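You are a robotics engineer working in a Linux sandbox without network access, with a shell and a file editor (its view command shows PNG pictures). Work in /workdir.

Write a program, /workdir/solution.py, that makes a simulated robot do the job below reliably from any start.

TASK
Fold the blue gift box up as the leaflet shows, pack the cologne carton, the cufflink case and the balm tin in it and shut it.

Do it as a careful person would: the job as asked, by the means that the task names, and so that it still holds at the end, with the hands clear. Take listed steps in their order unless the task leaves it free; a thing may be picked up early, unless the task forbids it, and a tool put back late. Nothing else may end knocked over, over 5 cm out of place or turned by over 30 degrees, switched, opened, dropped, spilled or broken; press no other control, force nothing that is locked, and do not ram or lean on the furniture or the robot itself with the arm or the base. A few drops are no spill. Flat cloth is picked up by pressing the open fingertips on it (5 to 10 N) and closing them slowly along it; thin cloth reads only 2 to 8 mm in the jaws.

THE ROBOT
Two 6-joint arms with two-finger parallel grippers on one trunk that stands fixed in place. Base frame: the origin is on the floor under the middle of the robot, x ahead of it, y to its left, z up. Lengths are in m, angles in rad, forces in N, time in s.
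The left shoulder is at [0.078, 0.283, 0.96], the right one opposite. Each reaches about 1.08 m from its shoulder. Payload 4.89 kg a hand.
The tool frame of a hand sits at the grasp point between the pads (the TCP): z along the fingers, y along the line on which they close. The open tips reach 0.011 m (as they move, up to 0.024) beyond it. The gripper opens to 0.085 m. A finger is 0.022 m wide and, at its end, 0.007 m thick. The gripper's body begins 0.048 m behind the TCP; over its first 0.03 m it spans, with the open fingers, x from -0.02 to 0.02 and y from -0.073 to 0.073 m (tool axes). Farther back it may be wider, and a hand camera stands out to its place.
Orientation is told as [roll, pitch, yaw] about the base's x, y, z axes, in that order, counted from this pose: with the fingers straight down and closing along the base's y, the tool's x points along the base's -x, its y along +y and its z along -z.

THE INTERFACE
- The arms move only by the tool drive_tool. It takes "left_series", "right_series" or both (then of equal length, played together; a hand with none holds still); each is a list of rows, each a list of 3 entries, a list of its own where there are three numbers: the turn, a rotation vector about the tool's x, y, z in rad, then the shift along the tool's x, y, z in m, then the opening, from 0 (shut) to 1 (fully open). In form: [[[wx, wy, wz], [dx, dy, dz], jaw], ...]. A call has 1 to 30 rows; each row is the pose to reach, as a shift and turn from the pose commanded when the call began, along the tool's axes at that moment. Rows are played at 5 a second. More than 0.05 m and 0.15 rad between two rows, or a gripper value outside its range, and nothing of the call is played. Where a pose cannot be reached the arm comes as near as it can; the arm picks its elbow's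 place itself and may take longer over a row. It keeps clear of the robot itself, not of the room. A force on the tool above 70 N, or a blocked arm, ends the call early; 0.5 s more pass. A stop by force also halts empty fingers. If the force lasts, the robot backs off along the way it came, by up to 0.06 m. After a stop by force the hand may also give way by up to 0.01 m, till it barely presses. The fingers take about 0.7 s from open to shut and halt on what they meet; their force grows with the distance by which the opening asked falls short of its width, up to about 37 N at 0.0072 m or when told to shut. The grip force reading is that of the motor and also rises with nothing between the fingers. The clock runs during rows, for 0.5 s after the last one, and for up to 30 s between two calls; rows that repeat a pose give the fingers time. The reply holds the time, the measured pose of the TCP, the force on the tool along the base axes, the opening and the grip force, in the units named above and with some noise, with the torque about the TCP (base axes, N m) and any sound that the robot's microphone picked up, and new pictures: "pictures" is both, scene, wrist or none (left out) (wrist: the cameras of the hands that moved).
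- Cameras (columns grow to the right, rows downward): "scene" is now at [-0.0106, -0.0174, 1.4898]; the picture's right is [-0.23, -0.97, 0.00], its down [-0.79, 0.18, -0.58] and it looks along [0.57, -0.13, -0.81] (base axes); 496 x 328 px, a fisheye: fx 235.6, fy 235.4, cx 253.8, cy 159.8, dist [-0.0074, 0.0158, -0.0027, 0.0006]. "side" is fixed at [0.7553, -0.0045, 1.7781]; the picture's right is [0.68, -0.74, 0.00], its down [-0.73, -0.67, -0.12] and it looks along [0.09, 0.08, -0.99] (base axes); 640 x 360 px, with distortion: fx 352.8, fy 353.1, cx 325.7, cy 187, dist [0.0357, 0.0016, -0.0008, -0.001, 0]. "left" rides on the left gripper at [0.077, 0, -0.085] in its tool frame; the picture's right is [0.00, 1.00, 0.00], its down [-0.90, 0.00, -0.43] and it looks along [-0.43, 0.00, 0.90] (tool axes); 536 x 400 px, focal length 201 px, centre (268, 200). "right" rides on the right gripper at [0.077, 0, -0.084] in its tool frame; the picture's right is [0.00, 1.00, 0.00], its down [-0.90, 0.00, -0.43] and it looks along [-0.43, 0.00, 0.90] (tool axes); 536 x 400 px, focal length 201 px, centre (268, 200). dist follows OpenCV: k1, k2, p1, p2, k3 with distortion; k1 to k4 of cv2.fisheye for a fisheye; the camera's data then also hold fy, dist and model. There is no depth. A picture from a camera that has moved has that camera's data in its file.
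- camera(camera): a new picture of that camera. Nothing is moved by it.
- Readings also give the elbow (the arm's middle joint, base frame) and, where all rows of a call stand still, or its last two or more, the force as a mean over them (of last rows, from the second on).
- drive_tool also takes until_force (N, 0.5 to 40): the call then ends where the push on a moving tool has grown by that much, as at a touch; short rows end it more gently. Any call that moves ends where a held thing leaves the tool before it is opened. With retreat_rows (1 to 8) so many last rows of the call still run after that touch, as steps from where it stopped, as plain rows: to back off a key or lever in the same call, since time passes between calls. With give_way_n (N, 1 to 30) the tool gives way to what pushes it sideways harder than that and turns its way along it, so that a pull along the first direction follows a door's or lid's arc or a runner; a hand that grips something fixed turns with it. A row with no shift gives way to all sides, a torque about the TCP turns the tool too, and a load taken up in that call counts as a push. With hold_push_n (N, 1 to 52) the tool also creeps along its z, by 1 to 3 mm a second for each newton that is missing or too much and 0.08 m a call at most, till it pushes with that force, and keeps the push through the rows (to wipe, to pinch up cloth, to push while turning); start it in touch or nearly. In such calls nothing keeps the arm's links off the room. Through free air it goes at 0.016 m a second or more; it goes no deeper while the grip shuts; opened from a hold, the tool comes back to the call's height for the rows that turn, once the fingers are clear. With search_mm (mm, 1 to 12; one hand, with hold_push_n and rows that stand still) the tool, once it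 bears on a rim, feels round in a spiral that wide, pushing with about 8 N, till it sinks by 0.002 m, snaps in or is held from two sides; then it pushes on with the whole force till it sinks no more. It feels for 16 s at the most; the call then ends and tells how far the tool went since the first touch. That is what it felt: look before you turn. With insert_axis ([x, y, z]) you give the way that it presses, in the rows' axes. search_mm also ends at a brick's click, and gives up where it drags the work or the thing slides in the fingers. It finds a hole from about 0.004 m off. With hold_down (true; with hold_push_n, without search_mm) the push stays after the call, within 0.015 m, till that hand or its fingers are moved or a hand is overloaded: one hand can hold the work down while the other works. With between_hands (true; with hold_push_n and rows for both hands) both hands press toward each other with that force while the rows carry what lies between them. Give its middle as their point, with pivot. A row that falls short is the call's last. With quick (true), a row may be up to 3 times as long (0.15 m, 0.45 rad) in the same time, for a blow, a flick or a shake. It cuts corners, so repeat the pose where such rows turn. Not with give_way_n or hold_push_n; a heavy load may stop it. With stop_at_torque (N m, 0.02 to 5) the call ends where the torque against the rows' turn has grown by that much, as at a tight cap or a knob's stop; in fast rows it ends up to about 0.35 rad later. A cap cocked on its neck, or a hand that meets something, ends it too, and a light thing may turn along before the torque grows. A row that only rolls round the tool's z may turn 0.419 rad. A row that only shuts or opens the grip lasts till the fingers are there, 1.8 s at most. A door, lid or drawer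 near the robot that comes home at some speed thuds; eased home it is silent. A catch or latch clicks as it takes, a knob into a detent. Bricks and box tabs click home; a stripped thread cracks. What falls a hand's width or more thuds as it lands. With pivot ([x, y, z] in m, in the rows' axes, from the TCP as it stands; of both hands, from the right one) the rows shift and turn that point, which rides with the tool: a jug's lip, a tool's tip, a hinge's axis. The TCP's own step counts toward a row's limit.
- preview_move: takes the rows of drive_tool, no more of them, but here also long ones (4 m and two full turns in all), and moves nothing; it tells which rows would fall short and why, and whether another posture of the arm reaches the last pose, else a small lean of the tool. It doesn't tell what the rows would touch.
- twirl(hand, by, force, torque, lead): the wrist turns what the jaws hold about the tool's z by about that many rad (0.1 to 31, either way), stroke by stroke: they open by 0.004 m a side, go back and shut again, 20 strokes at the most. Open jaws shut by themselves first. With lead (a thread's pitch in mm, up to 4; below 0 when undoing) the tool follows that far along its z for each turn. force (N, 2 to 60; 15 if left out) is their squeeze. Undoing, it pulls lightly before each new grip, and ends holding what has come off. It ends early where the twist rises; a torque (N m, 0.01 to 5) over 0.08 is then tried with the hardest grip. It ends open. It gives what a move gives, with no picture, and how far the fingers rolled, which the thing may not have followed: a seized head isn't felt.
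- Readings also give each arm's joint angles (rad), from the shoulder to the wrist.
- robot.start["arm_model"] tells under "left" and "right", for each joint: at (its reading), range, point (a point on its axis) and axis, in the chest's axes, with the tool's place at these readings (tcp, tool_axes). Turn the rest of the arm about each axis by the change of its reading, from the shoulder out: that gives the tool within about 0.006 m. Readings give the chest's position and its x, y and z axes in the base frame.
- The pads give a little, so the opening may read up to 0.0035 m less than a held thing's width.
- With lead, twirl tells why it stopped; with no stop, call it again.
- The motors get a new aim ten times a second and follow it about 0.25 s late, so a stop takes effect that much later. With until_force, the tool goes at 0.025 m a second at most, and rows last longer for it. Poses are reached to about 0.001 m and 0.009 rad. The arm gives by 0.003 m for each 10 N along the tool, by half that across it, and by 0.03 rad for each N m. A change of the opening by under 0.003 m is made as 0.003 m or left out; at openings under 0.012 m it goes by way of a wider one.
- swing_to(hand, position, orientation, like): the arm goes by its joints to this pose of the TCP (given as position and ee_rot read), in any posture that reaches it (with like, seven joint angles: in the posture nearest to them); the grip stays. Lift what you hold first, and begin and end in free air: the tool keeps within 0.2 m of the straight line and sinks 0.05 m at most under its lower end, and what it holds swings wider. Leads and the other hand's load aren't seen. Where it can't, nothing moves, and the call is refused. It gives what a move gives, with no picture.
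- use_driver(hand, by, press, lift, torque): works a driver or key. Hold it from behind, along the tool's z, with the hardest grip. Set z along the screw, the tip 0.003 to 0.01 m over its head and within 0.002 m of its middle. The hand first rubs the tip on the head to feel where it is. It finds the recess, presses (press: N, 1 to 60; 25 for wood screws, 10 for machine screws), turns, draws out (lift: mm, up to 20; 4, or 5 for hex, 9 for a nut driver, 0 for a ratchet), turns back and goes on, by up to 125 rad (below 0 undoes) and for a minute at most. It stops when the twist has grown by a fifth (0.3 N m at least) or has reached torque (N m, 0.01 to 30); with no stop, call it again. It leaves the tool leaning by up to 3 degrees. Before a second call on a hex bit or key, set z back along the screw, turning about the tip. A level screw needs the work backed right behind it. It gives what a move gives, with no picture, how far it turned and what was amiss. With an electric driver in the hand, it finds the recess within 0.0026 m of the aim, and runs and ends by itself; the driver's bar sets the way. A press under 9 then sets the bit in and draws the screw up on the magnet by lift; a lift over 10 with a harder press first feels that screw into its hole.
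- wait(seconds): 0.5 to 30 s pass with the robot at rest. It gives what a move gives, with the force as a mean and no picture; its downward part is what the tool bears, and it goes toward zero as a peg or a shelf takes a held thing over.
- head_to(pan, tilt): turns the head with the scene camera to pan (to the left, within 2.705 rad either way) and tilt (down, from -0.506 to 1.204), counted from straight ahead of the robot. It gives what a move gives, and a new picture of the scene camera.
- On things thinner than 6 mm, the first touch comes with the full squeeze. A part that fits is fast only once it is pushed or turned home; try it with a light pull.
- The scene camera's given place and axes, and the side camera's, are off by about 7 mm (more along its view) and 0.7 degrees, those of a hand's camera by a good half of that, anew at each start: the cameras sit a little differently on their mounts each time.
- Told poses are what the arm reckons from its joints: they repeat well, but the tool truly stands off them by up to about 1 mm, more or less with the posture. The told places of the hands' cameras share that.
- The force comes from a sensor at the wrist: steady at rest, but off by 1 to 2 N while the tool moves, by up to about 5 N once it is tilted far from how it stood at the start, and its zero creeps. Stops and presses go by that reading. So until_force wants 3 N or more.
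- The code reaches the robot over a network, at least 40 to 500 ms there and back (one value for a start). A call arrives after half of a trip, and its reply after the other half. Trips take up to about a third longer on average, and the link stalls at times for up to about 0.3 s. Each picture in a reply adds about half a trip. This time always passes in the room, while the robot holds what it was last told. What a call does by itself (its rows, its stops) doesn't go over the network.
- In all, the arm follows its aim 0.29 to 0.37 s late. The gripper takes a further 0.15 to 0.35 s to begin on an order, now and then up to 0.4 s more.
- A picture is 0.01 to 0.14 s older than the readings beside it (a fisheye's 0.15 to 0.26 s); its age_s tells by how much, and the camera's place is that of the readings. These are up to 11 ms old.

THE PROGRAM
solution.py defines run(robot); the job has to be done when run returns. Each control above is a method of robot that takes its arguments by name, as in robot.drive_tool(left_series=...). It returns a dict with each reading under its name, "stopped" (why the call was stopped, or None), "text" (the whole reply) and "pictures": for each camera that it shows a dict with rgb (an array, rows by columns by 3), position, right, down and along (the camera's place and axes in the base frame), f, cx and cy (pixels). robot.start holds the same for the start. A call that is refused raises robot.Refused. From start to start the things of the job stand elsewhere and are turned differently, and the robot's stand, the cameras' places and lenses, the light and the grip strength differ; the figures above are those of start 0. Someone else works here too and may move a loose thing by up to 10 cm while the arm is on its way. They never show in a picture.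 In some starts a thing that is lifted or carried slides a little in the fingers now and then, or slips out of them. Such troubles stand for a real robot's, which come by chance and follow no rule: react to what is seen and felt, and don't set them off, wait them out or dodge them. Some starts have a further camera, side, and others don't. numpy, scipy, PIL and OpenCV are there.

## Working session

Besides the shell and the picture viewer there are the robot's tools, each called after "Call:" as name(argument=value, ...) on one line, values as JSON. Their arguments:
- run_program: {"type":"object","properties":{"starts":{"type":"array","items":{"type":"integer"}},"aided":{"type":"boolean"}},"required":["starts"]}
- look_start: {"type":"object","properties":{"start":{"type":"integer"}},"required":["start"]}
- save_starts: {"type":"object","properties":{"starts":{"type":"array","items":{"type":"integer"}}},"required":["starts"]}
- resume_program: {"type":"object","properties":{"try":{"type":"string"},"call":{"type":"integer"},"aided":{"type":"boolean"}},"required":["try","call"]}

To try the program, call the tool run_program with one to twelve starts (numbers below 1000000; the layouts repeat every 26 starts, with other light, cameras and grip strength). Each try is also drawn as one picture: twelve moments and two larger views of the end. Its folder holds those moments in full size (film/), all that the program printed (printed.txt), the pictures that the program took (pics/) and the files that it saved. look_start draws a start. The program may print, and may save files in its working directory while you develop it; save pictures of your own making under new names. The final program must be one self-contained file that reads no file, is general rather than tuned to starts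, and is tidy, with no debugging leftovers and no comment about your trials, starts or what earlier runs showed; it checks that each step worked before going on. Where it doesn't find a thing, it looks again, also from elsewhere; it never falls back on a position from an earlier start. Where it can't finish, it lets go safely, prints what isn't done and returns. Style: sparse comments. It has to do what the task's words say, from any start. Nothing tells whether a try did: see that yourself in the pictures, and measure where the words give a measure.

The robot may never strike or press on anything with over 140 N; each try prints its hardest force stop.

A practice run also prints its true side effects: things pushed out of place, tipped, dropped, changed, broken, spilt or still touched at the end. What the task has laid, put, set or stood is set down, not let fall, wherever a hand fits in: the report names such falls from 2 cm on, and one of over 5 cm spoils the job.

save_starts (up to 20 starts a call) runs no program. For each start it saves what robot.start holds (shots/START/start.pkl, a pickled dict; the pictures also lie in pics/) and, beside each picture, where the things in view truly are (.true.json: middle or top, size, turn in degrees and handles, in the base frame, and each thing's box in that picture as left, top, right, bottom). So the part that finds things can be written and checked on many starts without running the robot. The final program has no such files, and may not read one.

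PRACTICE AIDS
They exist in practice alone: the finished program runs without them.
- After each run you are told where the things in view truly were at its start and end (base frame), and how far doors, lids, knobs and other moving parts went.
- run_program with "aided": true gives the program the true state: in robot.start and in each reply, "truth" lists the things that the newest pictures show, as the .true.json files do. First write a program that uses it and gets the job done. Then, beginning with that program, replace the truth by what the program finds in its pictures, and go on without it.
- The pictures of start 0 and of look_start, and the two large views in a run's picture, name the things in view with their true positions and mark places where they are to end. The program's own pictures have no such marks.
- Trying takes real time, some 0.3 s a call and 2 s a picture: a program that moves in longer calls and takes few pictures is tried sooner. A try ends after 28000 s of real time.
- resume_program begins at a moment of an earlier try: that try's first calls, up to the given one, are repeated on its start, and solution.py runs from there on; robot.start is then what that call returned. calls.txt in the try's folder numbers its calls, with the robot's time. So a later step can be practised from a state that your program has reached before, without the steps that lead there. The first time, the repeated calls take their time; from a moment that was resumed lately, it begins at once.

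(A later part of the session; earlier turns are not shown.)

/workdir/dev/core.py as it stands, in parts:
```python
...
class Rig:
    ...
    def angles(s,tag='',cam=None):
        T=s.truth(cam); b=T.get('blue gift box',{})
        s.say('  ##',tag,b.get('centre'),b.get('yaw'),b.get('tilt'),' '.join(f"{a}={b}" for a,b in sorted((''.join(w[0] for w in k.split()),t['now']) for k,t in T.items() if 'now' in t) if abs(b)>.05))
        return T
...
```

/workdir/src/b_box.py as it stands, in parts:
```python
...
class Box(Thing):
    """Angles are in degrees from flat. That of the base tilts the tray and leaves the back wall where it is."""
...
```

```bash
cd /workdir; cat src/d_plan.py
```

```text
# The ways of doing each step, in the box's frame: y runs from the front wall to the lid.
FRONT, REAR = 'front', 'rear'
FACE = .011
HOVER = .1


def hands_for(place):
    return {FRONT: RIGHT, REAR: LEFT} if np.cos(place[3]) > 0 else {FRONT: LEFT, REAR: RIGHT}


def in_room(place, poses):
    """Poses of the box's frame in the base frame, with the cameras kept toward the robot."""
    poses = np.array(poses, float)
    if np.cos(place[3]) <= 0:
        poses[..., 5] = np.pi - poses[..., 5]
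    poses = poses_at(place, poses)
    poses[..., 5] = wrap(poses[..., 5])
    return poses


def raised(at, height):
    return np.r_[at[:2], max(at[2], height), at[3:]]


def pinning(x, y, lean, height=CARD):
    return pose([x, y, height + .007 * abs(sin(lean))], (0, lean))


class Way:
    """One hand works along a path while the other holds still."""
    hover = HOVER

    def __init__(self, worker, path, holder=None):
        self.worker, self.helper = worker, FRONT if worker == REAR else REAR
        self.path, self.holder = np.array(path), holder

    def margins(self, places, obstacles):
        """For each place of the box, the least room that the arms have."""
        margins = np.empty(len(places))
        for chosen in (np.cos(places[:, 3]) > 0, np.cos(places[:, 3]) <= 0):
            if not chosen.any():
                continue
            hands = hands_for(places[chosen][0])
            path = np.vstack([self.path, raised(self.path[0], self.hover)])
            arm = Arm(hands[self.worker], np.vstack([in_room(place, path) for place in places[chosen]]))
            room = [arm.slack + .01, arm.gap_to_things(obstacles)]
            if self.holder is not None:
                holder = np.broadcast_to(self.holder, path.shape)
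                other = Arm(hands[self.helper], np.vstack([in_room(place, holder) for place in places[chosen]]))
                room += [other.slack + .01, other.gap_to_things(obstacles), arm.gap_to_arm(other) + .025]
            margins[chosen] = np.min(room, 0).reshape(-1, len(path)).min(1)
        return margins


class Fold(Way):
    """The flat of the shut fingers lifts a panel by its edge, then pushes it over."""

    def __init__(self, worker, holder, hinge, inward, length, push, top, enough, heading=0, aside=0., lean=0, hover=HOVER):
        self.length, self.push, self.top, self.enough = length, push, top, enough
        self.hinge, self.inward = np.r_[hinge, HINGE], np.asarray(inward, float)
        self.heading, self.aside, self.lean, self.hover = heading, aside, lean, hover
        self.lift = 44 if length < .06 else 38
        self.start = self.on_edge(0, length + .009)
        super().__init__(worker, [self.start, self.under(45), self.under(70), self.beyond(top)], holder)

    def on_edge(self, angle, radius):
        tip = self.hinge - self.inward * (radius * cos(angle) + FACE) + EZ * (radius * sin(angle) - HINGE)
        return pose(tip, heading=self.heading)

    def under(self, angle):
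        at = self.on_edge(angle, self.length - .001)
        at[2] = max(.002, at[2] - .008 - .07 * self.length)
        return at

    def beyond(self, angle):
        if self.length > .06:
            return self.under(angle)
        at = shifted(self.on_edge(angle, self.length - .012),
                     (EZ * (1 - cos(angle)) - self.inward * sin(angle)) * HINGE + EY * self.aside)
        at[4] = rad(self.lean)
        return at


def side_ways(s):
    return [Fold(FRONT, pinning(-s * .015, 0, lean), (s * SIDE_X, 0), -s * EX, .053, 12, 148, 80,
                 aside=-.04, lean=-10) for lean in (35, 45)]


def front_ways():
    return [Fold(FRONT, pinning(0, .025, lean), (0, -WALL_Y), EY, .111, 9, 90, 33, 90) for lean in (35, 45)]


def back_ways():
    return [Fold(FRONT, pinning(0, .1, 40), (0, WALL_Y), EY, .1295, 9, 92, 33, 90)]


def wing_ways(s):
    fold = (s * WING_X, .192), -s * EX, .0448, 13, 160, 90
    return [Fold(REAR, pinning(-s * .03, .17, -22), *fold, aside=.005, lean=20, hover=.15),
            Fold(FRONT, pinning(-s * .03, .195, 35), *fold, aside=-.005, lean=-20, hover=.15)]


def flap_ways():
    return [Fold(REAR, pinning(0, .16, -22), (0, FLAP_Y), -EY, .0446, 15, 100, 48, heading, lean=10, hover=.15)
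            for heading in (-90, 90)]


class Sweep(Way):
    """The shut fingers swing an ear round the end of its side wall."""
    top, enough = 160, 78

    def __init__(self, worker, holder, s, end):
        self.s, self.end = s, end
        super().__init__(worker, [self.at(angle) for angle in (-25, 45, 90, 125, self.top)], holder)

    def at(self, angle, side=88):
        along = self.end * EY * cos(angle) - self.s * EX * sin(angle)
        out = self.end * EY * sin(angle) + self.s * EX * cos(angle)
        height = np.interp(angle, [90, 130], [.02, .011])
        hinge = np.array([self.s * (SIDE_X + .04 * cos(max(side, 85))), self.end * EAR_Y, height])
        return pose(hinge + .042 * along + HINGE * out + np.clip(3 * out, -1, 1) * [FACE, .007, 0])


def ear_ways(s, end):
    if end < 0:
        return [Sweep(FRONT, pinning(0, .05, lean), s, end) for lean in (35, 45)]
    return [Sweep(REAR, pinning(0, -.054, -lean, .0562), s, end) for lean in (20, 30)]


class Roll(Way):
    """The rear finger of the open jaws rolls the inner wall over, and the jaws then pinch the double wall."""
    OPENING = .048
    hover = .12

    def __init__(self, holder):
        self.rise = [self.finger(-.0655 - .095 * cos(a), .095 * sin(a)) for a in range(40, 91, 10)]
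        self.over = [self.finger(-.061 + .04 * cos(a), .056 + .038 * sin(a)) for a in range(80, -1, -10)]
        self.down = self.finger(-.021, .016)
        self.shut = [pose([0, -.0635 + w / 4, .016], opening=w) for w in (.04, .032, .024, .016)]
        self.press = pose([0, -.058, .057])
        super().__init__(FRONT, [self.finger(-.17, .06), self.rise[-1], self.over[4], self.down], holder)

    def finger(self, y, z):
        return pose([0, y - .007 - self.OPENING / 2, z], opening=self.OPENING)


def roll_ways():
    return [Roll(pinning(0, .025, lean)) for lean in (35, 45)]


def astride(tilt, opening=.051):
    """The open jaws over the front wall of the tilted tray."""
    return pose([0, WALL_Y - .125 * cos(tilt) + .0465 * sin(tilt), .125 * sin(tilt) + .0545 * cos(tilt) - .0185],
                opening=opening)


class Shut(Way):
    """The rear hand brings the lid over; the front hand backs the box, then steers the flap inside."""
    hover = .19

    def __init__(self):
        self.stop = self.corner(-.0655, .05, 35)
        self.guide = [self.corner(y, z, 10) for y, z in
                      ((-.1, .078), (-.08, .078), (-.074, .072), (-.066, .067), (-.058, .063), (-.05, .061))]
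        self.clear = self.corner(-.15, .1, 10)
        path = [self.behind(44), self.behind(90), self.on_lid(30), self.on_lid(59), self.on_lid(75), self.on_lid(92),
                self.on_lid(0)]
        super().__init__(REAR, path, np.array([self.stop] * 4 + [self.guide[-1], self.clear] + [self.stop] * 2))

    @staticmethod
    def corner(y, z, lean):
        return pose([0, y - FACE * cos(lean), z - FACE * sin(lean)], (0, -lean), 90)

    @staticmethod
    def behind(angle):
        return pose([0, WALL_Y + .172 * cos(angle) + FACE + HINGE, .172 * sin(angle) - .018], heading=-90)

    @staticmethod
    def on_lid(angle, radius=.06):
        lean = np.interp(angle, [0, 75, 90], [10, 10, -3])
        return pose([0, .0635 - radius * sin(angle) + FACE * cos(lean), .0547 + radius * cos(angle) - FACE * sin(lean)],
                    (0, lean), -90)


LOOKOUTS = {FRONT: pose([.04, -.12, .21]), REAR: pose([.04, .15, .21])}
STEPS = {
    **{('side', s): side_ways(s) for s in (-1, 1)}, **{('ear', s, -1): ear_ways(s, -1) for s in (-1, 1)},
    'front': front_ways(), 'inner': roll_ways(), **{('ear', s, 1): ear_ways(s, 1) for s in (-1, 1)},
    'base': back_ways(), **{('wing', s): wing_ways(s) for s in (-1, 1)}, 'flap': flap_ways(),
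    'tray': [Way(FRONT, [astride(46), astride(0)])], 'lid': [Shut()]}


def at_places(places, points):
    return turned(np.asarray(points)[:, :2], places[:, 3:]) + places[:, None, :2]


class Layout:
    """Where the box and the gifts can lie so that the arms have room for what is still to do."""
    SUPPORTS = np.array(rectangle(-SIDE_X, SIDE_X, -WALL_Y, WALL_Y) + [(-.03, .19), (.03, .19)])
    MIDDLE = np.array([[0, .05]])

    def __init__(self, table, leaflet, box):
        self.table, self.box = table, box
        self.obstacles = cKDTree(leaflet.cloud())
        self.leaflet = cKDTree(leaflet.cloud()[:, :2])

    def footprint(self, steps):
        """What the box and the working fingers cover, in the box's frame."""
        points = [self.box.cloud(np.zeros(4))[:, :2]]
        for way in (STEPS[name][0] for name in steps):
            tips = way.path[way.path[:, 2] < .035, :2]
            points += [tips + corner for corner in rectangle(-.013, .013, -.013, .013)]
        return np.vstack(points)

    def gaps(self, gift, places, footprint):
        outline = turned(gift.cloud()[:, :2] - places[:, None, :2], -places[:, 3:])
        return cKDTree(footprint).query(outline, distance_upper_bound=.02)[0].min(1).clip(max=.02)

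    def swept(self, gift, route):
        gaps = self.gaps(gift, route, self.footprint([]))
        return gaps.min() < min(.012, max(.007, gaps[0] - .002))

    def clearance(self, places, footprint):
        outline = footprint[cv2.convexHull(footprint.astype(np.float32), returnPoints=False)[:, 0]]
        outline = np.vstack([outline, (outline + np.roll(outline, 1, 0)) / 2])
        return self.leaflet.query(at_places(places, outline), distance_upper_bound=.1)[0].min(1)

    def margins(self, places, steps, least=-.01):
        margins = np.minimum(self.table.depth(at_places(places, self.SUPPORTS)).min(1) - .005, .03)
        left = margins > least
        margins[left] = np.minimum(margins[left], self.clearance(places[left], self.footprint(steps)) - .005)
        for ways in [STEPS[name] for name in steps] + [[Way(role, [at])] for role, at in LOOKOUTS.items()]:
            left = margins > least
            if left.any():
                best = np.max([way.margins(places[left], self.obstacles) for way in ways], 0)
                margins[left] = np.minimum(margins[left], best)
        return margins

    def best_place(self, steps, gifts):
        here, footprint = self.box.place, self.footprint(steps)
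        place, least = here, -.01
        for half, cell, turns in ((.33, .03, np.arange(-180, 180, 12)), (.03, .01, np.arange(-8, 9, 4))):
            spots = grid_about(place, half, cell).reshape(-1, 3)
            places = np.vstack([np.c_[spots, np.full(len(spots), place[3] + turn)] for turn in rad(turns)] + [here])
            places = places[self.table.depth(at_places(places, self.SUPPORTS)).min(1) > .01]
            places = places[self.clearance(places, footprint) > .005]
            if not len(places):
                raise Trouble('there is no room on the table to fold the box')
            travel = np.linalg.norm((at_places(places, self.MIDDLE) - at_places(here[None], self.MIDDLE))[:, 0], axis=1)
            cost = .015 * travel + .005 * abs(wrap(places[:, 3] - here[3])) + .002 * (travel > 1e-6)
            for gift in gifts:
                cost += (self.gaps(gift, places, footprint) < .012) * (.003 if can_reach(gift.place).any() else .02)
            scores = np.full(len(places), -1.)
            for batch in np.array_split(cost.argsort(), len(places) // 100 + 1):
                least = max(least, scores.max() + cost[batch[0]])
                if least < .03:
                    scores[batch] = self.margins(places[batch], steps, least) - cost[batch]
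            place, least = places[scores.argmax()], -.01
        return place

    def route(self, goal, gifts):
        """Places through which the box can slide to the goal, bowed out where it has to be."""
        here, footprint = self.box.place, self.footprint([])
        share = np.linspace(0, 1, 25)[:, None]
        yaws = here[3] + share * wrap(goal[3] - here[3])
        start, end = at_places(np.array([here, goal]), self.MIDDLE)[:, 0]
        routes = []
        for bow in [np.zeros(2), *(turned([size, 0], way) for size in (.03, .06, .1) for way in rad(range(0, 360, 45)))]:
            middles = start + (end - start) * share + 4 * share * (1 - share) * bow
            places = np.c_[middles - turned(self.MIDDLE, yaws[:, 0]), np.full(len(share), here[2]), yaws]
            clearance = self.clearance(places, footprint)
            if clearance.min() > min(.025, clearance[[0, -1]].min() - .001) and self.table.depth(middles).min() > .05:
                swept = sum(self.swept(gift, places) * (1 if can_reach(gift.place).any() else 5) for gift in gifts)
                routes.append((swept + 8 * np.linalg.norm(bow), places))
        if not routes:
            raise Trouble('the box cannot be slid to where there is room to fold it')
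        return min(routes, key=lambda each: each[0])[1]

    def free_spots(self, gift, taken):
        """Spots in easy reach where the gift can wait clear of the taken points, the nearest first."""
        spots = grid_about(np.r_[gift.place[:2], self.box.place[2]], .45, .015).reshape(-1, 3)
        size = np.hypot(gift.length, 0 if gift.round else gift.width) / 2
        depth = self.table.depth(spots)
        gap = np.minimum(cKDTree(taken).query(spots[:, :2])[0], self.leaflet.query(spots[:, :2])[0] - .05) - size
        cost = np.linalg.norm(spots - gift.place[:3], axis=1) - 3 * gap.clip(max=.04) - 3 * depth.clip(max=.08)
        fine = (depth > size + .015) & (gap > .016) & can_reach(spots, .015).any(0)
        return spots[fine][cost[fine].argsort()]


def can_reach(spots, margin=.01):
    """For each hand, whether it reaches these spots on the table pointing straight down."""
    spots = np.atleast_2d(spots)
    poses = np.c_[spots[:, :3], np.zeros((len(spots), 4))]
    return np.array([Arm(hand, poses).slack > margin for hand in HANDS])
```

```bash
cd /workdir; cat src/e_job.py; cat src/z_dev.py; cat dev/lg
```

```text
class Worker:
    """Knows the table and what is on it, looks at it and gets the hands about."""
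    MOVING = [name for name in Box.PANELS if name not in ('base', 'top', 'inner')]

    def __init__(self, robot):
        self.robot, self.rig = robot, Rig(robot)
        self.cameras = {name: Camera() for name in ('scene', *HANDS)}
        self.box, self.leaflet = Box(), Leaflet()
        self.gifts = [Gift('cologne carton', 'cream', (.088, .032, .023), paint=(0, 1, 0)),
                      Gift('balm tin', 'green', (.049, .049, .02), round_=True),
                      Gift('cufflink case', 'red', (.05, .04, .022))]
        self.table = self.layout = None

    @property
    def level(self):
        return self.box.place[2]

    def here(self, poses):
        return in_room(self.box.place, poses)

    def view(self, camera):
        view = View(self.cameras[camera], self.robot.camera(camera=camera)['pictures'][camera], self.rig.pose)
        if self.layout:
            view.hide_behind(self.leaflet)
        return view

    def head_view(self, pan, tilt=.82):
        self.rig.note(self.robot.head_to(pan=float(pan), tilt=tilt))
        return self.view('scene')

    def clutter(self, without=None):
        return np.vstack([thing.cloud() for thing in (self.box, *self.gifts)
                          if thing is not without and thing.place is not None])

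    def aside(self, hand):
        return pose([.38, .58 * OUTWARD[hand], self.level + .36])

    def way_to(self, hand, target, least):
        here, clutter = self.rig.pose[hand], cKDTree(self.clutter())
        for height in self.level + np.arange(least, .42, .03):
            start, end = raised(here, height), raised(target, height)
            middle = (start + end) / 2
            for shift in (0, EY * OUTWARD[hand] * .12, -EX * .12):
                across = steps_through([start, shifted(middle, shift), end])
                rows = np.vstack([here, steps_through([here, start]), across, steps_through([end, target])])
                room = self.rig.room(hand, rows)
                if (room.min() > min(.008, room[0] - .002, room[-1] - .002) and room[-1] > -.003
                        and Arm(hand, across).gap_to_things(clutter).min() > .015):
                    return start, shifted(middle, shift), end
        return None

    def travel(self, hand, target, least=.06):
        """Up, across and down; the other hand makes way if it has to."""
        self.rig.settle(hand)
        way = self.way_to(hand, target, least)
        if way is None and not np.allclose(self.rig.pose[OTHER[hand]], self.aside(OTHER[hand]), atol=.02):
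            way_aside = self.way_to(OTHER[hand], self.aside(OTHER[hand]), .06)
            if way_aside:
                self.rig.must(OTHER[hand], way_aside[0], *way_aside)
            way = self.way_to(hand, target, least)
        if way is None:
            raise Trouble(f'the {hand} arm finds no free way')
        start, middle, end = way
        near = shifted(target, EZ * min(.02, end[2] - target[2]))
        self.rig.must(hand, start, start, middle, end, end, near, (near + target) / 2, target)

    def both_to(self, targets):
        """First the hand that the other one hinders less."""
        order = sorted(targets, key=lambda hand: self.way_to(hand, targets[hand], .06) is None)
        for hand in order + order:
            if not np.allclose(self.rig.pose[hand], targets[hand], atol=.003):
                self.travel(hand, targets[hand])
        if not all(np.allclose(self.rig.pose[hand], targets[hand], atol=.003) for hand in order):
            raise Trouble("the arms are in each other's way")

    def viewpoint(self, hand, spot, distance, heading=0, floor=0., opening=0.):
        """A pose from which this hand's camera has the spot in view, leaning no more than it must."""
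        toward = unit(np.array([.06, .42 * OUTWARD[hand]]) - spot[:2])
        for lean in range(0, 55, 5):
            at = pose(spot[:3], toward * lean, heading, opening)
            axes = tool_axes(at)
            at[:3] -= axes[:, 2] * (distance - .109) + axes[:, 0] * (.077 - .15 * distance)
            at = raised(at, self.level + floor)
            arm = Arm(hand, at)
            if arm.slack[0] > .015 and arm.gap_to_things(self.rig.obstacles)[0] > .025 and (
                    arm.gap_to_things(cKDTree(self.clutter()))[0] > .02 and arm.gap_to_table(self.level)[0] > .03):
                return at
        return None

    def overview(self, back=0.):
        """Pictures of the whole work place from high up, two by each hand."""
        views = []
        middle = points_at(self.box.place, [0, .05, 0])
        for hand in HANDS:
            s = OUTWARD[hand]
            for heading, off in ((0, [-.03, .07 * s, 0]), (-90 * s, [.04, .03 * s, 0])):
                at = self.viewpoint(hand, middle + off - EX * back, .42 + back, heading, floor=.31)
                if at is not None:
                    self.travel(hand, at, .31)
                    views.append(self.view(hand))
            self.travel(hand, self.aside(hand), .31)
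        return views

    def survey(self):
        rig, box = self.rig, self.box
        seen = find_blank(box, [View(self.cameras['scene'], self.robot.start['pictures']['scene'], rig.pose)])
        for hand in HANDS:
            rig.must(hand, raised(rig.pose[hand], self.level + .36))
        for hand in HANDS:
            self.travel(hand, self.aside(hand), .36)
        for pan in [np.arctan2(box.place[1] + .08, box.place[0])] * seen + [0, .6, -.6]:
            head = self.head_view(pan)
            if find_blank(box, [head]):
                break
        else:
            raise Trouble('the flat box is not to be seen')
        views = [head]
        for back in (0, .08):
            views += self.overview(back)
            wrist = views[1:]
            for view in wrist:
                view.learn_colours(box.cloud())
            box.place = search(box, wrist[-4:], box.place, .14, box.place[3] + rad(np.arange(-40, 41, 2)), .006)[0]
            for view in wrist:
                view.learn_colours(box.cloud())
            fit(box, wrist, height=True, reaches=(14, 8))
            if (fit(box, wrist, height=True, cameras=[self.cameras[hand] for hand in HANDS]) > .8
                    and find_leaflet(self.leaflet, views, box.place)):
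                break
        else:
            raise Trouble('the flat box and its leaflet cannot be made out')
        for view in views:
            view.hide_behind(self.leaflet)
        self.table = Table(views, box)
        self.layout = Layout(self.table, self.leaflet, box)
        rig.obstacles = self.layout.obstacles
        for gift in self.gifts:
            self.locate(gift, views, box.place, .6)
        self.feel_level()
        if fit(box, wrist, cameras=[self.cameras[hand] for hand in HANDS], reaches=(4, 2)) < .8:
            raise Trouble('the table is not where the pictures showed it')
        fit(box, [head], cameras=[self.cameras['scene']], reaches=(5, 2), still=True)
        for gift in self.gifts:
            if not self.locate(gift, views, box.place, .6):
                self.look_at(gift)

    def feel_level(self):
        """Touches the flat box to learn the height of the table."""
        rig = self.rig
        spots = [pose(points_at(self.box.place, [x, y, .022])) for x in (0, -.06, .06) for y in (0, .09, .18)]
        hand, at = max(itertools.product(HANDS, spots), key=lambda each: min(
            .03, self.own_room(*each), self.table.depth(each[1][:3]) - .02))
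        self.travel(hand, at)
        if rig.move(hand, shifted(at, -EZ * .04), pace=.003, until_force=4):
            raise Trouble('there is no table under the box')
        rig.must(hand, shifted(rig.pose[hand], EZ * .002), still=2)
        rig.feel(hand, -EZ, 4, .008)
        self.box.place[2] = rig.measured(hand)[2] - CARD
        rig.must(hand, at)

    def own_room(self, hand, poses):
        arm = Arm(hand, poses)
        return min(arm.slack.min() + .01, arm.gap_to_things(self.rig.obstacles).min())

    def locate(self, gift, views, centre, half):
        """Takes the gift's place from these pictures if they show it well."""
        before, size = gift.place, gift.size
        yaws = rad(np.arange(0, 1 if gift.round else 180, 10))
        place = np.r_[centre[:2], self.level, 0]
        for reach, cell in ((half, .005), (.025, .003)):
            place, score = search(gift, views, place, reach, yaws, cell, lambda spots: self.table.depth(spots) > -.01)
        tries = []
        if score > .35:
            drop = cast(self.box.prisms(), place[:3] + EZ * .01, -EZ[None])[0][0]
            place[2] += CARD * (drop < .01)
            for lay, turn in gift.lays():
                gift.lay(lay)
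                gift.place = place + [0, 0, 0, turn]
                quality = fit(gift, views, reaches=(7, 4, 2))
                tries.append((quality - .1 * (lay != size), lay, gift.place))
        quality, lay, place = max(tries, key=lambda each: each[0], default=(0, size, before))
        gift.lay(lay if quality > .5 else size)
        gift.place = place if quality > .5 else before
        return quality > .5

    def look_at(self, gift, hands=HANDS):
        """Finds the gift from close by, or failing that from farther off and then from close by."""
        for distance, half in ((.2, .12), (.33, .3), (None, .7), (.2, .12), (.24, .15)):
            if distance is None or gift.place is None:
                views = self.overview() + [self.head_view(np.arctan2(self.box.place[1], self.box.place[0]))]
                self.locate(gift, views, self.box.place, .7)
                continue
            options = [(hand, self.viewpoint(hand, gift.place, distance + more)) for more in (0, .05, .1)
                       for hand in hands]
            options = [(hand, at) for hand, at in options if at is not None]
            if options:
                hand, at = min(options, key=lambda each: each[1][2] + .2 * np.hypot(*each[1][3:5])
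                               + .05 * np.linalg.norm(each[1][:3] - self.rig.pose[each[0]][:3]))
                self.travel(hand, at)
                expected = gift.place
                if self.locate(gift, [self.view(hand)], expected, half) and distance < .3 and (
                        np.linalg.norm(gift.place[:2] - expected[:2]) < .04):
                    return
        raise Trouble(f'the {gift.name} is not to be found')

    def look_at_box(self, *panels):
        """Measures the box's place and its creases; those named may stand at any angle."""
        box = self.box
        for rise in (0, .07, .13):
            hands = hands_for(box.place)
            targets = {hands[role]: self.here(shifted(at, EZ * rise)) for role, at in LOOKOUTS.items()}
            if min(self.own_room(*each) for each in targets.items()) > .005:
                self.both_to(targets)
                views = [self.view(hand) for hand in HANDS]
            else:
                views = self.overview(rise / 2)
            before = box.place.copy(), dict(box.angles)
            for half, turns in ((0, 0), (.15, 40), (.3, 180)):
                box.place, box.angles = before[0].copy(), dict(before[1])
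                for _ in range(2 * (half > 0)):
                    box.place = search(box, views, box.place, half, box.place[3] + rad(np.arange(-turns, turns, 4)), .006)[0]
                fit(box, views, reaches=(10, 4))
                for panel in panels:
                    scan(box, views, panel)
                self.quality = fit(box, views, self.loose(panels), reaches=(5, 3, 2))
                if self.quality > .62:
                    for gift in self.gifts:
                        if gift.place is not None and not self.holds(gift):
                            self.locate(gift, views, gift.place, .13)
                    return
            box.place, box.angles = before
        raise Trouble('the box cannot be made out')

    def loose(self, panels):
        return [name for name, angle in self.box.angles.items() if angle > 3 or name in panels]

    def holds(self, gift):
        x, y, _ = points_in(self.box.place, gift.place[:3])
        return abs(x) < SIDE_X and abs(y) < WALL_Y and self.box.angles['inner'] > 45


import pickle, time, traceback, functools
np.set_printoptions(precision=1, suppress=True, linewidth=250)
LOG = open('log.txt', 'w')
def say(*a): print(*a, file=LOG, flush=True)
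class Spy:
    def __init__(s, robot):
        s.r = robot; s.start = robot.start; s.Refused = robot.Refused; s.n = 0; s.T = {}; s.t = 0; s.fmax = 0
        s.raw = open('raw.txt', 'w')
    def __getattr__(s, name):
        def call(**k):
            out = getattr(s.r, name)(**k); s.n += 1
            T = out.get('truth')
            if T and out.get('pictures'):
                T = T['things'] if isinstance(T, dict) else T
                s.T.update({t['name'].replace('blue gift box ', ''): dict(t, n=s.n) for t in T})
            if 'time_s' in out:
                s.t = out['time_s']
                extra = [l[:140] for l in out['text'].split('tilt:')[-1].split('\n')[1:] if 'as was asked' not in l and l.strip()]
                if extra and name != 'head_to' and not (k.get('until_force') and 'touch' in str(extra) and len(extra) < 2): say('   !!', s.n, extra)
                f = max(np.linalg.norm(out[h + '_contact_force']) for h in HANDS)
                if f > 40: say('   FORCE', s.n, f)
                P = JOB.box.place
                if P is not None:
                    print(s.n, name[0], ''.join(h[0] for h in HANDS if h + '_series' in k), *[str(x) for h in HANDS for x in (
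                        (points_in(P, out[h + '_position'] - Rotation.from_euler('xyz', out[h + '_ee_rot']).as_matrix()[:, 2] * finger_reach(out[h + '_grip_width'])) * 1e3).round(1),
                        np.r_[turned(np.array(out[h + '_contact_force'][:2]), -P[3]), out[h + '_contact_force'][2]], 'w%.1f/%.0f' % (out[h + '_grip_width'] * 1e3, out[h + '_finger_force']))], file=s.raw, flush=True)
            return out
        return call
def short(k): return k[0] + ''.join('-+'[i > 0] for i in k[1:]) if isinstance(k, tuple) and 0 else (k[0][0] + ''.join('-+'[i > 0] for i in k[1:]) if isinstance(k, tuple) else k[:2])
TN = {('side', -1): 'left side', ('side', 1): 'right side', ('ear', -1, -1): 'left front ear', ('ear', 1, -1): 'right front ear', ('ear', -1, 1): 'left back ear', ('ear', 1, 1): 'right back ear',
      ('wing', -1): 'left lid wing', ('wing', 1): 'right lid wing', 'front': 'front wall', 'top': 'wall top', 'inner': 'inner wall', 'back': 'back wall', 'base': 'back wall', 'lid': 'lid', 'flap': 'lid flap'}
def box_line(j):
    T = {k: t for k, t in SPY.T.items() if t['n'] >= SPY.n - 1}; P = j.box.place; o = '%.3f %.3f %.0f' % (P[0], P[1], np.degrees(P[3]))
    if 'blue gift box' in T:
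        b = T['blue gift box']; c = points_in(P, b['centre']) * 1e3; c[1] -= 64 * (1 - cos(b['tilt']))
        o += ' err(%.1f %.1f %.1f)' % (c[0], c[1], wrap(b['yaw'] - np.degrees(P[3]), 360))
    for k, a in j.box.angles.items():
        t = T.get(TN[k], {}).get('now')
        if abs(a) > 2 or (t and abs(t) > 4 and k not in ('base', 'back')): o += ' %s=%.0f' % (short(k), a) + ('/%.0f' % t if t is not None else '')
    return o
def gift_line(j, g):
    if g.place is None: return g.name[:3] + ' None'
    o = '%s %s' % (g.name[:3], (g.place * [1e3, 1e3, 1e3, 57.3]).round().astype(int)); t = SPY.T.get(g.name)
    if t and t['n'] >= SPY.n - 1: o += ' err(%.1f %.1f %.0f t%d)' % (*((np.array(t['centre'][:2]) - g.place[:2]) * 1e3), 0 if g.round else wrap(t['yaw'] - np.degrees(g.place[3]), 180), t['tilt'])
    return o
def save(j):
    pickle.dump(({k: v for k, v in j.__dict__.items() if k not in ('robot', 'rig')}, j.rig.pose, j.rig.clicks), open('state%03d.pkl' % SPY.n, 'wb'))
def trace(cls, name, after=None, before=None, keep=False):
    f = getattr(cls, name)
    def g(self, *a, **k):
        if keep: save(self)
        if before: say(SPY.n, '%.0fs' % SPY.t, name, before(self, *a))
        r = f(self, *a, **k)
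        if after: say(' ', SPY.n, name, after(self, r, *a))
        return r
    setattr(cls, name, g)
VIEWS = []
_view = Worker.view
def view(self, camera):
    v = _view(self, camera); pickle.dump((camera, v.picture, dict(self.rig.pose), self.box.place, dict(self.box.angles), SPY.T), open('view%03d.pkl' % SPY.n, 'wb')); return v
Worker.view = view
_fit = fit; Q = [0]
def fit(*a, **k):
    Q[0] = _fit(*a, **k); return Q[0]
_lab = Worker.look_at_box
trace(Worker, 'survey', lambda j, r: 'z%.4f %s | leaflet %s | %s' % (j.level, box_line(j), j.leaflet.place * [100, 100, 0, 57.3], ' '.join(gift_line(j, g) for g in j.gifts)))
trace(Worker, 'look_at_box', lambda j, r, *a: box_line(j) + ' q%.2f' % j.quality)
trace(Worker, 'look_at', lambda j, r, g, *a: gift_line(j, g))
trace(Mover, 'park', before=lambda j, g, *a: g.name)
trace(Mover, 'drag_gift', before=lambda j, g, *a: g.name)
trace(Mover, 'carry', lambda j, r, *a: r, lambda j, g, h, a, b: '%s %s %.0f>%.0f' % (g.name, h, np.degrees(a[5]), np.degrees(b[5])))
trace(Mover, 'slide_box', before=lambda j, r: r[-1] * [1e3, 1e3, 0, 57.3])
trace(Job, 'fold', before=lambda j, n, t, a: (n, round(t), j.best_way(n)[1]), keep=True)
trace(Job, 'sweep', before=lambda j, n, t, a: (n, round(t)), keep=True)
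for n in ('lock_front', 'lower_tray', 'shut'): trace(Job, n, before=lambda j: '', keep=True)
trace(Job, 'pack', before=lambda j, g: g.name, keep=True)
def load(j, path):
    d, j.rig.pose, j.rig.clicks = pickle.loads(path); j.__dict__.update(d); j.rig.obstacles = j.layout.obstacles
def run(robot):
    global SPY, JOB
    import sys, types, __main__
    me = sys.modules.get(Box.__module__)
    if me is None: me = sys.modules[Box.__module__] = types.ModuleType(Box.__module__)
    for c in (Box, Gift, Leaflet, Camera, Table, Layout): setattr(me, c.__name__, c)
    SPY = Spy(robot); JOB = Job(SPY); t = time.time()
    try: main(JOB)
    except Exception as e:
        say('FAILED at', SPY.n, ''.join(traceback.format_exc().split('\n', 1)[1:])[-900:]); print('FAILED', repr(e))
    say('end', SPY.n, '%.0fs' % SPY.t, 'real %.0f' % (time.time() - t), 'cpu %.0f' % time.process_time())
#!/bin/sh
# lg [n last runs] [width]
for d in $(ls -d /workdir/runs/* | sort | tail -${1:-1}); do echo "== $d"; cut -c1-${2:-220} $d/log.txt; done
```

```bash
cd /workdir; cat src/f_do.py
```

```text
class Mover(Worker):
    """Carries the gifts and slides things over the table."""
    GRIP_HEIGHT, SQUEEZE = .006, .002

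    def grips(self, gift, hands=HANDS):
        """The hands and poses that have room to take the gift from above, the best first."""
        clutter, found = cKDTree(self.clutter(gift)), []
        turns = np.arange(0, 360, 30 if gift.round else 180)
        for hand, turn, spare in itertools.product(hands, rad(turns), (.022, .008)):
            heading = wrap(gift.place[3] + turn)
            at = pose(gift.place[:3] + EZ * self.GRIP_HEIGHT, heading=np.degrees(heading), opening=gift.width + spare)
            path = [shifted(at, EZ * up) for up in (0, .02, .05, .08)]
            room = self.own_room(hand, path)
            gap = Arm(hand, path).gap_to_things(clutter).min()
            if room > .012 and gap > -.003:
                found.append((min(room, .04) + min(gap, .01) + spare - .005 * abs(heading), hand, at))
        return [each[1:] for each in sorted(found, key=lambda each: -each[0])]

    def drag(self, hand, path, force):
        """Presses on what lies under the first pose and draws it along the others."""
        rig = self.rig
        self.travel(hand, shifted(path[0], EZ * .004))
        rig.must(hand, rig.pose[hand], still=1)
        if rig.feel(hand, -EZ, force, .008 + force * .0005) > force / 2:
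            rig.move(hand, *(shifted(at, EZ * (rig.pose[hand][2] - path[0][2])) for at in path[1:]), still=1)
        rig.must(hand, shifted(rig.measured(hand), EZ * .03), pace=.015)

    def drag_gift(self, gift, taken):
        """Draws the gift to a free spot in easy reach, with the hand leaning as far as the reach needs."""
        others = cKDTree(self.clutter(gift)[:, :2])
        outline = gift.cloud()[:, :2]
        gap = min(.012, others.query(outline)[0].min() - .001)
        for spot in self.layout.free_spots(gift, taken)[:400]:
            shifts = np.linspace(0, spot - gift.place[:3], 16) * [1, 1, 0]
            if others.query(outline + shifts[:, None, :2])[0].min() < gap or np.linalg.norm(shifts[-1]) < .02:
                continue
            for lean, hand, side in itertools.product((0, 20, 35, 45, 55), HANDS, (1, -1)):
                toward = unit(np.array([.06, .42 * OUTWARD[hand]]) - gift.place[:2])
                tip = gift.place[:3] + np.r_[-toward * .007 * cos(lean) * (lean > 0), gift.height + .007 * sin(lean)]
                at = pose(tip, toward * lean, np.degrees(wrap(np.arctan2(toward[1], toward[0]) + side * np.pi / 2)))
                path = np.array([shifted(at, shift) for shift in shifts])
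                if self.own_room(hand, path) > .01 and Arm(hand, path).gap_to_things(
                        cKDTree(self.clutter(gift))).min() > .008:
                    self.drag(hand, path, 7)
                    gift.place = np.r_[spot, gift.place[3]]
                    return
        raise Trouble(f'the {gift.name} cannot be brought within reach')

    def carry(self, gift, hand, grip, goal):
        """Takes the gift and sets it down with the hand at the goal; False if it is lost or meets something."""
        rig = self.rig
        held = gift.width - self.SQUEEZE
        way = self.low_way(gift, hand, shifted(grip, opening=held), shifted(goal, opening=held))
        self.travel(hand, shifted(grip, EZ * (gift.height + .004)))
        if not rig.move(hand, grip, pace=.005, until_force=5):
            rig.must(hand, shifted(rig.pose[hand], EZ * .04))
            return False
        rig.move(hand, shifted(grip, opening=gift.width + .006), shifted(grip, opening=held), still=4)
        arrived = rig.move(hand, *way, pace=.025, still=1)
        arrived &= self.set_down(gift, hand, goal[2])
        gift.place = np.r_[rig.pose[hand][:2], goal[2] - self.GRIP_HEIGHT, rig.pose[hand][5]]
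        return arrived

    def set_down(self, gift, hand, height):
        rig = self.rig
        low = np.r_[rig.pose[hand][:2], height - .003, rig.pose[hand][3:]]
        rig.move(hand, low, pace=.005, until_force=4)
        resting = abs(rig.measured(hand)[2] - height) < .012
        rig.move(hand, shifted(rig.pose[hand], opening=gift.width + .007), still=3)
        rig.must(hand, raised(shifted(rig.pose[hand], EZ * .03), self.level + .07), pace=.015)
        return resting

    def low_way(self, gift, hand, grip, goal):
        """A way for the full hand that is no higher than what lies under it makes necessary."""
        clutter = self.clutter(gift)
        things, plan = cKDTree(clutter), cKDTree(clutter[:, :2])
        size = np.hypot(gift.length, gift.width) / 2 + .02
        ways = []
        for bow in [np.zeros(2), *(turned([far, 0], way) for far in (.08, .16) for way in rad(range(0, 360, 45)))]:
            share = np.linspace(0, 1, 24)[:, None]
            path = grip + (goal - grip) * share
            path[:, :2] += 4 * share * (1 - share) * bow
            tops = [clutter[near, 2].max(initial=self.level) for near in plan.query_ball_point(path[:, :2], size)]
            path[:, 2] = np.array(tops) + self.GRIP_HEIGHT + .016
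            for _ in range(12):
                path[Arm(hand, path).gap_to_things(things) < .006, 2] += .01
            path[:, 2] = np.max([path[:, 2], np.r_[path[1:, 2], 0], np.r_[0, path[:-1, 2]]], 0)
            if self.own_room(hand, path) > .008 and self.table.depth(path[:, :2]).min() > min(
                    .04, self.table.depth(path[[0, -1], :2]).min() - .002):
                ways.append((path[:, 2].max() + path[:, 2].mean() + .1 * np.linalg.norm(bow), path))
        if not ways:
            raise Trouble(f'there is no free way for the {gift.name}')
        path = min(ways, key=lambda each: each[0])[1]
        if Arm(hand, np.vstack([path, grip, goal])).gap_to_arm(Arm(OTHER[hand], self.rig.pose[OTHER[hand]])).min() < .02:
            self.travel(OTHER[hand], self.aside(OTHER[hand]))
        return [*path, path[-1], shifted(goal, EZ * .015)]

    def park(self, gift, covered):
        """Puts the gift where the box and the fingers will not come."""
        self.look_at(gift)
        taken = np.vstack([covered, *(other.cloud()[:, :2] + off for other in self.gifts if other is not gift
                                      for off in rectangle(-.015, .015, -.015, .015))])
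        for spot in self.layout.free_spots(gift, taken)[:300]:
            for hand, grip in self.grips(gift):
                goal = np.r_[spot + EZ * self.GRIP_HEIGHT, grip[3:]]
                if self.own_room(hand, goal) > .025:
                    self.carry(gift, hand, grip, goal)
                    return self.look_at(gift)
            if not self.grips(gift):
                break
        self.drag_gift(gift, taken)
        self.look_at(gift)

    def slide_box(self, route):
        """Slides the box along as much of the route as one press of the open fingertips can."""
        box, options = self.box, []
        spots = [(x, 0, 0) for x in (-.118, .118) if box.angles['side', np.sign(x)] < 3]
        spots += [(0, 0, 90), (0, .18, 90)][:1 + (box.angles['back'] < 3 or box.angles['base'] > 3)]
        for (x, y, heading), flip, hand in itertools.product(spots, (0, 180), HANDS):
            at = pose([x, y, CARD], heading=heading + flip, opening=.07)
            path = np.array([poses_at(place, at) for place in route])
            path[:, 5] += wrap(path[len(path) // 2, 5]) - path[len(path) // 2, 5]
            arm = Arm(hand, path)
            tips = path[:, None, :2] + turned([[0, .045], [0, -.045]], path[:, 5:6])
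            fine = (arm.slack > .005) & (arm.gap_to_things(self.rig.obstacles) > .015) & (self.table.depth(tips).min(1) > .01)
            count = np.r_[fine, False].argmin()
            options.append((count - 8 * (x == 0) - abs(path[:, 5]).max() + 10 * min(arm.slack.min(), .1), hand, path[:count]))
        _, hand, path = max(options, key=lambda each: each[0] - 99 * (len(each[2]) < 2))
        if len(path) < 2:
            raise Trouble('neither hand can slide the box')
        if Arm(hand, path).gap_to_arm(Arm(OTHER[hand], self.rig.pose[OTHER[hand]])).min() < .02:
            self.travel(OTHER[hand], self.aside(OTHER[hand]))
        self.drag(hand, path, 14)
        box.place = route[len(path) - 1].copy()
        self.look_at_box()

    def make_room(self, steps, wanted):
        """Sees to it that the arms have room for these steps and that no gift lies in their way."""
        box, layout = self.box, self.layout
        loose = [gift for gift in self.gifts if not self.holds(gift)]
        goal = None
        for _ in range(12):
            margin = layout.margins(box.place[None], steps)[0]
            if margin < wanted and goal is None:
                goal = layout.best_place(steps, loose)
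                wanted = min(wanted, layout.margins(goal[None], steps)[0] - .006)
            route = layout.route(goal, loose) if margin < wanted else box.place[None]
            footprint = layout.footprint(steps)
            blocking = [gift for gift in loose
                        if layout.gaps(gift, route[-1:], footprint)[0] < .008 or layout.swept(gift, route)]
            if blocking:
                self.park(blocking[0], np.vstack([*at_places(route, layout.footprint([])),
                                                  *at_places(route[-1:], footprint)]))
            elif margin < wanted:
                self.slide_box(route)
            else:
                return
        raise Trouble('no room could be made for folding')


class Job(Mover):
    """Folds, packs and shuts the box."""
    # For each gift: its spot in the box and the headings at which the jaws have room there.
    BERTHS = {'cologne carton': ((0, .005), (90, -90)), 'balm tin': ((-.049, .003), (0, 180)),
              'cufflink case': ((.049, .003), (0, 180))}

    def best_way(self, name):
        margins = [min(.03, way.margins(self.box.place[None], self.layout.obstacles)[0]) for way in STEPS[name]]
        way = STEPS[name][int(np.argmax(np.array(margins) - .004 * np.arange(len(margins))))]
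        hands = hands_for(self.box.place)
        return way, hands[way.worker], hands[way.helper]

    def follow(self, hand, *poses, **options):
        self.rig.must(hand, *self.here(poses), **options)

    def take_stand(self, way, worker, helper, start):
        self.both_to({helper: self.here(shifted(way.holder, EZ * .008)), worker: self.here(start)})

    def pin(self, hand, at, force):
        free = self.rig.force(hand)
        self.follow(hand, shifted(at, -EZ * force * .0003), pace=.004, still=2)
        if self.rig.feel(hand, -EZ, force, .004 + force * .0002, free) < force / 2:
            raise Trouble('the box is not under the hand that is to hold it')

    def stand_down(self, way, worker, helper):
        self.rig.must(worker, raised(self.rig.pose[worker], self.level + way.hover), pace=.03)
        self.follow(helper, shifted(way.holder, EZ * .02), pace=.015)

    def lift_edge(self, way, worker, helper, preload):
        """Raises the flat panel by friction on its edge, far enough for the fingers to get under it."""
        rig = self.rig
        inward = np.r_[turned(way.inward[:2], self.box.place[3]), 0]
        rig.must(worker, rig.pose[worker], still=1)
        free = rig.force(worker)
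        rig.must(worker, shifted(rig.pose[worker], -EZ * .004), still=2)
        touched = rig.feel(worker, -EZ, 3, .002, free) > 1.5
        start = shifted(way.start, EZ * (np.clip(rig.measured(worker)[2] - self.level, -.001, .0015) * touched + .0003))
        self.follow(worker, start)
        self.pin(helper, way.holder, 30)
        self.follow(worker, shifted(start, way.inward * .007), still=2)
        push = rig.feel(worker, inward, preload, .013, free)
        anchor = rig.pose[worker]
        for angles in np.split(np.r_[0, .045, .11, np.linspace(.18, 1, 10)] * way.lift, [4, 7, 10]):
            if push < 2:
                break
            rig.must(worker, *(shifted(anchor, way.length * (inward * (1 - cos(a)) + EZ * sin(a))) for a in angles),
                     still=1)
            radial = inward * cos(angles[-1]) - EZ * sin(angles[-1])
            push = (free - rig.force(worker)) @ radial
            anchor = shifted(anchor, radial * np.clip((preload - push) * .0003, -.002, .002))
        height = rig.pose[worker][2] - self.level
        self.follow(worker, raised(start, height), pace=.01)
        rig.must(helper, shifted(rig.pose[helper], EZ * .005))
        self.follow(worker, shifted(start, EZ * .001), pace=.02)
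        return height > way.length * .4

    def fold(self, name, top, attempt):
        way, worker, helper = self.best_way(name)
        angle = self.box.angles[name]
        if angle < 14:
            self.take_stand(way, worker, helper, shifted(way.start, EZ * .004))
            started = self.lift_edge(way, worker, helper, way.push + 2 * attempt)
        else:
            self.take_stand(way, worker, helper, shifted(way.under(angle - 8), -way.inward * .01))
            self.pin(helper, way.holder, 18)
            started = True
        if started:
            self.follow(worker, *map(way.under, np.arange(max(15, angle - 8), 71, 5)),
                        *map(way.beyond, np.linspace(max(78, angle - 8), top, 9)), pace=.008, still=1)
            self.rig.wait(1 if name == 'front' else 15)
            back = [way.beyond(a) for a in np.linspace(top, .4 * top, 7)]
            self.follow(worker, *back, shifted(back[-1], -way.inward * .02), pace=.015)
            self.box.angles[name] = .55 * top
        self.stand_down(way, worker, helper)
        self.look_at_box(name)

    def sweep(self, name, top, attempt):
        way, worker, helper = self.best_way(name)
        side = self.box.angles['side', way.s]
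        angles = np.linspace(min(60, self.box.angles[name]) - 25, top, 14)
        self.take_stand(way, worker, helper, way.at(angles[0], side))
        self.pin(helper, way.holder, 15)
        self.follow(worker, *(way.at(a, side) for a in angles), pace=.015, still=1)
        self.rig.wait(15)
        self.follow(worker, *(way.at(a, side) for a in np.linspace(top, 65, 7)), pace=.015)
        self.stand_down(way, worker, helper)
        self.box.angles[name] = .6 * top
        self.look_at_box(name)

    def crease(self, name):
        """Folds one panel, and further again if it springs back too far."""
        way = STEPS[name][0]
        top = way.top
        for attempt in range(5):
            (self.sweep if isinstance(way, Sweep) else self.fold)(name, top, attempt)
            angle = self.box.angles[name]
            if angle >= way.enough:
                return
            if angle > .4 * top:
                top = min(way.top + 14, top * (way.enough + 4) / angle)
            self.make_room([name], .005)
        raise Trouble('a crease will not stay folded')

    def lock_front(self):
        """Rolls the inner wall over the ears and presses its tabs into their slots."""
        rig, box = self.rig, self.box
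        way, worker, helper = self.best_way('inner')
        self.take_stand(way, worker, helper, way.path[0])
        self.pin(helper, way.holder, 18)
        self.follow(worker, *way.rise, pace=.01, still=1)
        self.follow(worker, *way.over, way.down, pace=.005, still=1)
        self.follow(worker, *(at for at in way.shut for _ in range(3)))
        clicks = rig.clicks
        for lift in (0, .002, .004, .006, .008):
            self.follow(worker, pose([0, -EAR_Y, .016 + lift]), still=3)
            if rig.width(worker) < .0125:
                break
        pinched = rig.width(worker) < .0125
        self.follow(worker, pose([0, -EAR_Y, .016], opening=.034), still=3)
        self.follow(worker, pose([0, -EAR_Y, .078], opening=.034))
        for x in (0, -.045, .045)[:3 * pinched]:
            self.follow(worker, shifted(way.press, [x, 0, .02]), still=3)
            free = rig.force(worker)
            self.follow(worker, shifted(way.press, [x, 0, -.002]), pace=.005, still=2)
            rig.feel(worker, -EZ, 28, .016, free)
            self.follow(worker, shifted(way.press, [x, 0, .02]))
            if rig.clicks - clicks >= 2:
                break
        self.stand_down(way, worker, helper)
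        if rig.clicks - clicks < 2:
            raise Trouble('the tabs of the front wall have not clicked home')
        box.angles.update({name: 90. for name in ('front', 'top', 'inner')})
        box.angles.update({name: 90. for s in (-1, 1) for name in (('side', s), ('ear', s, -1))})
        self.look_at_box()

    def lower_tray(self):
        """Tips the tray back onto the table, which leaves the lid leaning open."""
        box, hand = self.box, hands_for(self.box.place)[FRONT]
        tilt = box.angles['base']
        self.travel(hand, self.here(astride(tilt)), .17)
        self.follow(hand, *map(astride, np.linspace(tilt, 0, 9)), pace=.01, still=1)
        self.follow(hand, astride(0, .006), still=4)
        self.follow(hand, astride(0, .034), still=3)
        self.follow(hand, shifted(astride(0, .034), EZ * .06))
        box.angles.update(base=0., back=tilt)
        self.look_at_box('back')

    def pack(self, gift):
        spot, headings = self.BERTHS[gift.name]
        for _ in range(7):
            berth = points_at(self.box.place, [*spot, CARD])
            self.look_at(gift)
            x, y, _ = abs(points_in(self.box.place, gift.place[:3]) - [*spot, 0])
            askew = 0 if gift.round else abs(wrap(gift.place[3] - self.box.place[3] - rad(headings[0]), np.pi))
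            if gift.placed and x < .008 and y < .01 and askew < .2:
                return
            options = []
            for (hand, grip), heading in itertools.product(self.grips(gift), headings):
                goal = pose(berth + EZ * self.GRIP_HEIGHT, heading=np.degrees(wrap(self.box.place[3] + rad(heading))))
                if self.own_room(hand, goal) > .012:
                    options.append((hand, grip, goal))
            if options:
                hand, grip, goal = min(options[:4], key=lambda each: abs(each[2][5] - each[1][5]) + abs(each[2][5]))
                gift.placed = self.carry(gift, hand, grip, goal)
            else:
                self.drag_gift(gift, self.clutter(gift)[:, :2])
        raise Trouble(f'the {gift.name} is not in the box')

    def shut(self):
        rig, box = self.rig, self.box
        way, worker, helper = self.best_way('lid')
        back = box.angles['back']
        self.travel(helper, self.here(shifted(way.stop, -EY * .012)))
        self.travel(worker, self.here(shifted(way.behind(back - 4), EY * .012)))
        self.follow(helper, way.stop, pace=.005)
        self.follow(worker, *map(way.behind, np.linspace(back - 4, 84, 11)), pace=.012)
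        self.follow(worker, shifted(way.behind(84), EY * .006), way.on_lid(-14), pace=.012)
        self.follow(worker, *map(way.on_lid, np.linspace(-14, 59, 16)), pace=.008, still=1)
        self.follow(helper, shifted(way.stop, -EY * .035), way.guide[0], still=1)
        self.follow(helper, *way.guide[1:], pace=.004, still=1)
        self.follow(worker, *map(way.on_lid, (63, 67, 71, 75)), still=1)
        self.follow(helper, way.corner(-.08, .063, 10), way.clear, pace=.015)
        self.follow(worker, *map(way.on_lid, (79, 83, 86, 89, 92, 94)), still=1)
        rig.wait(15)
        rig.must(worker, shifted(rig.pose[worker], EZ * .02), pace=.004)
        box.angles.update({'back': 88., 'lid': 92., 'flap': 87., ('wing', -1): 90., ('wing', 1): 90.})
        self.look_at_box('lid')

    def fold_up(self, steps):
        for index, name in enumerate(steps[:-1]):
            self.make_room(steps[index:], .022 if name == ('side', -1) else .005)
            if name == 'inner':
                self.lock_front()
            elif name == 'tray':
                self.lower_tray()
            else:
                self.crease(name)

    def do(self):
        self.survey()
        self.fold_up(list(STEPS))
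        for gift in self.gifts:
            self.pack(gift)
        self.look_at_box()
        self.shut()
```

```bash
cd /workdir; python3 - <<'E'
import re
p='src/e_job.py'; s=open(p).read()
s=s.replace("[np.arctan2(box.place[1] + .08, box.place[0])] * seen + [0, .6, -.6]","[np.arctan2(box.place[1] + .08, box.place[0]) if seen else .3, 0, .6, -.6]")
s=s.replace("for _ in range(2 * (half > 0)):","for _ in range(2 if half else 0):")
s=s.replace("""    MOVING = [name for name in Box.PANELS if name not in ('base', 'top', 'inner')]
""","")
open(p,'w').write(s)
p='src/f_do.py'; s=open(p).read()
s=s.replace("for x in (0, -.045, .045)[:3 * pinched]:","for x in (0, -.045, .045) if pinched else ():")
s=s.replace("spots += [(0, 0, 90), (0, .18, 90)][:1 + (box.angles['back'] < 3 or box.angles['base'] > 3)]","spots += [(0, 0, 90)] + ([(0, .18, 90)] if box.angles['back'] < 3 else [])")
open(p,'w').write(s)
E
src/mk; ls runs | tail -3; ls start0/pics
```

```text
027_start17
027_start22
028_start0
000_left.json
000_left.png
000_right.json
000_right.png
000_scene.json
000_scene.png
000_side.json
000_side.png
```

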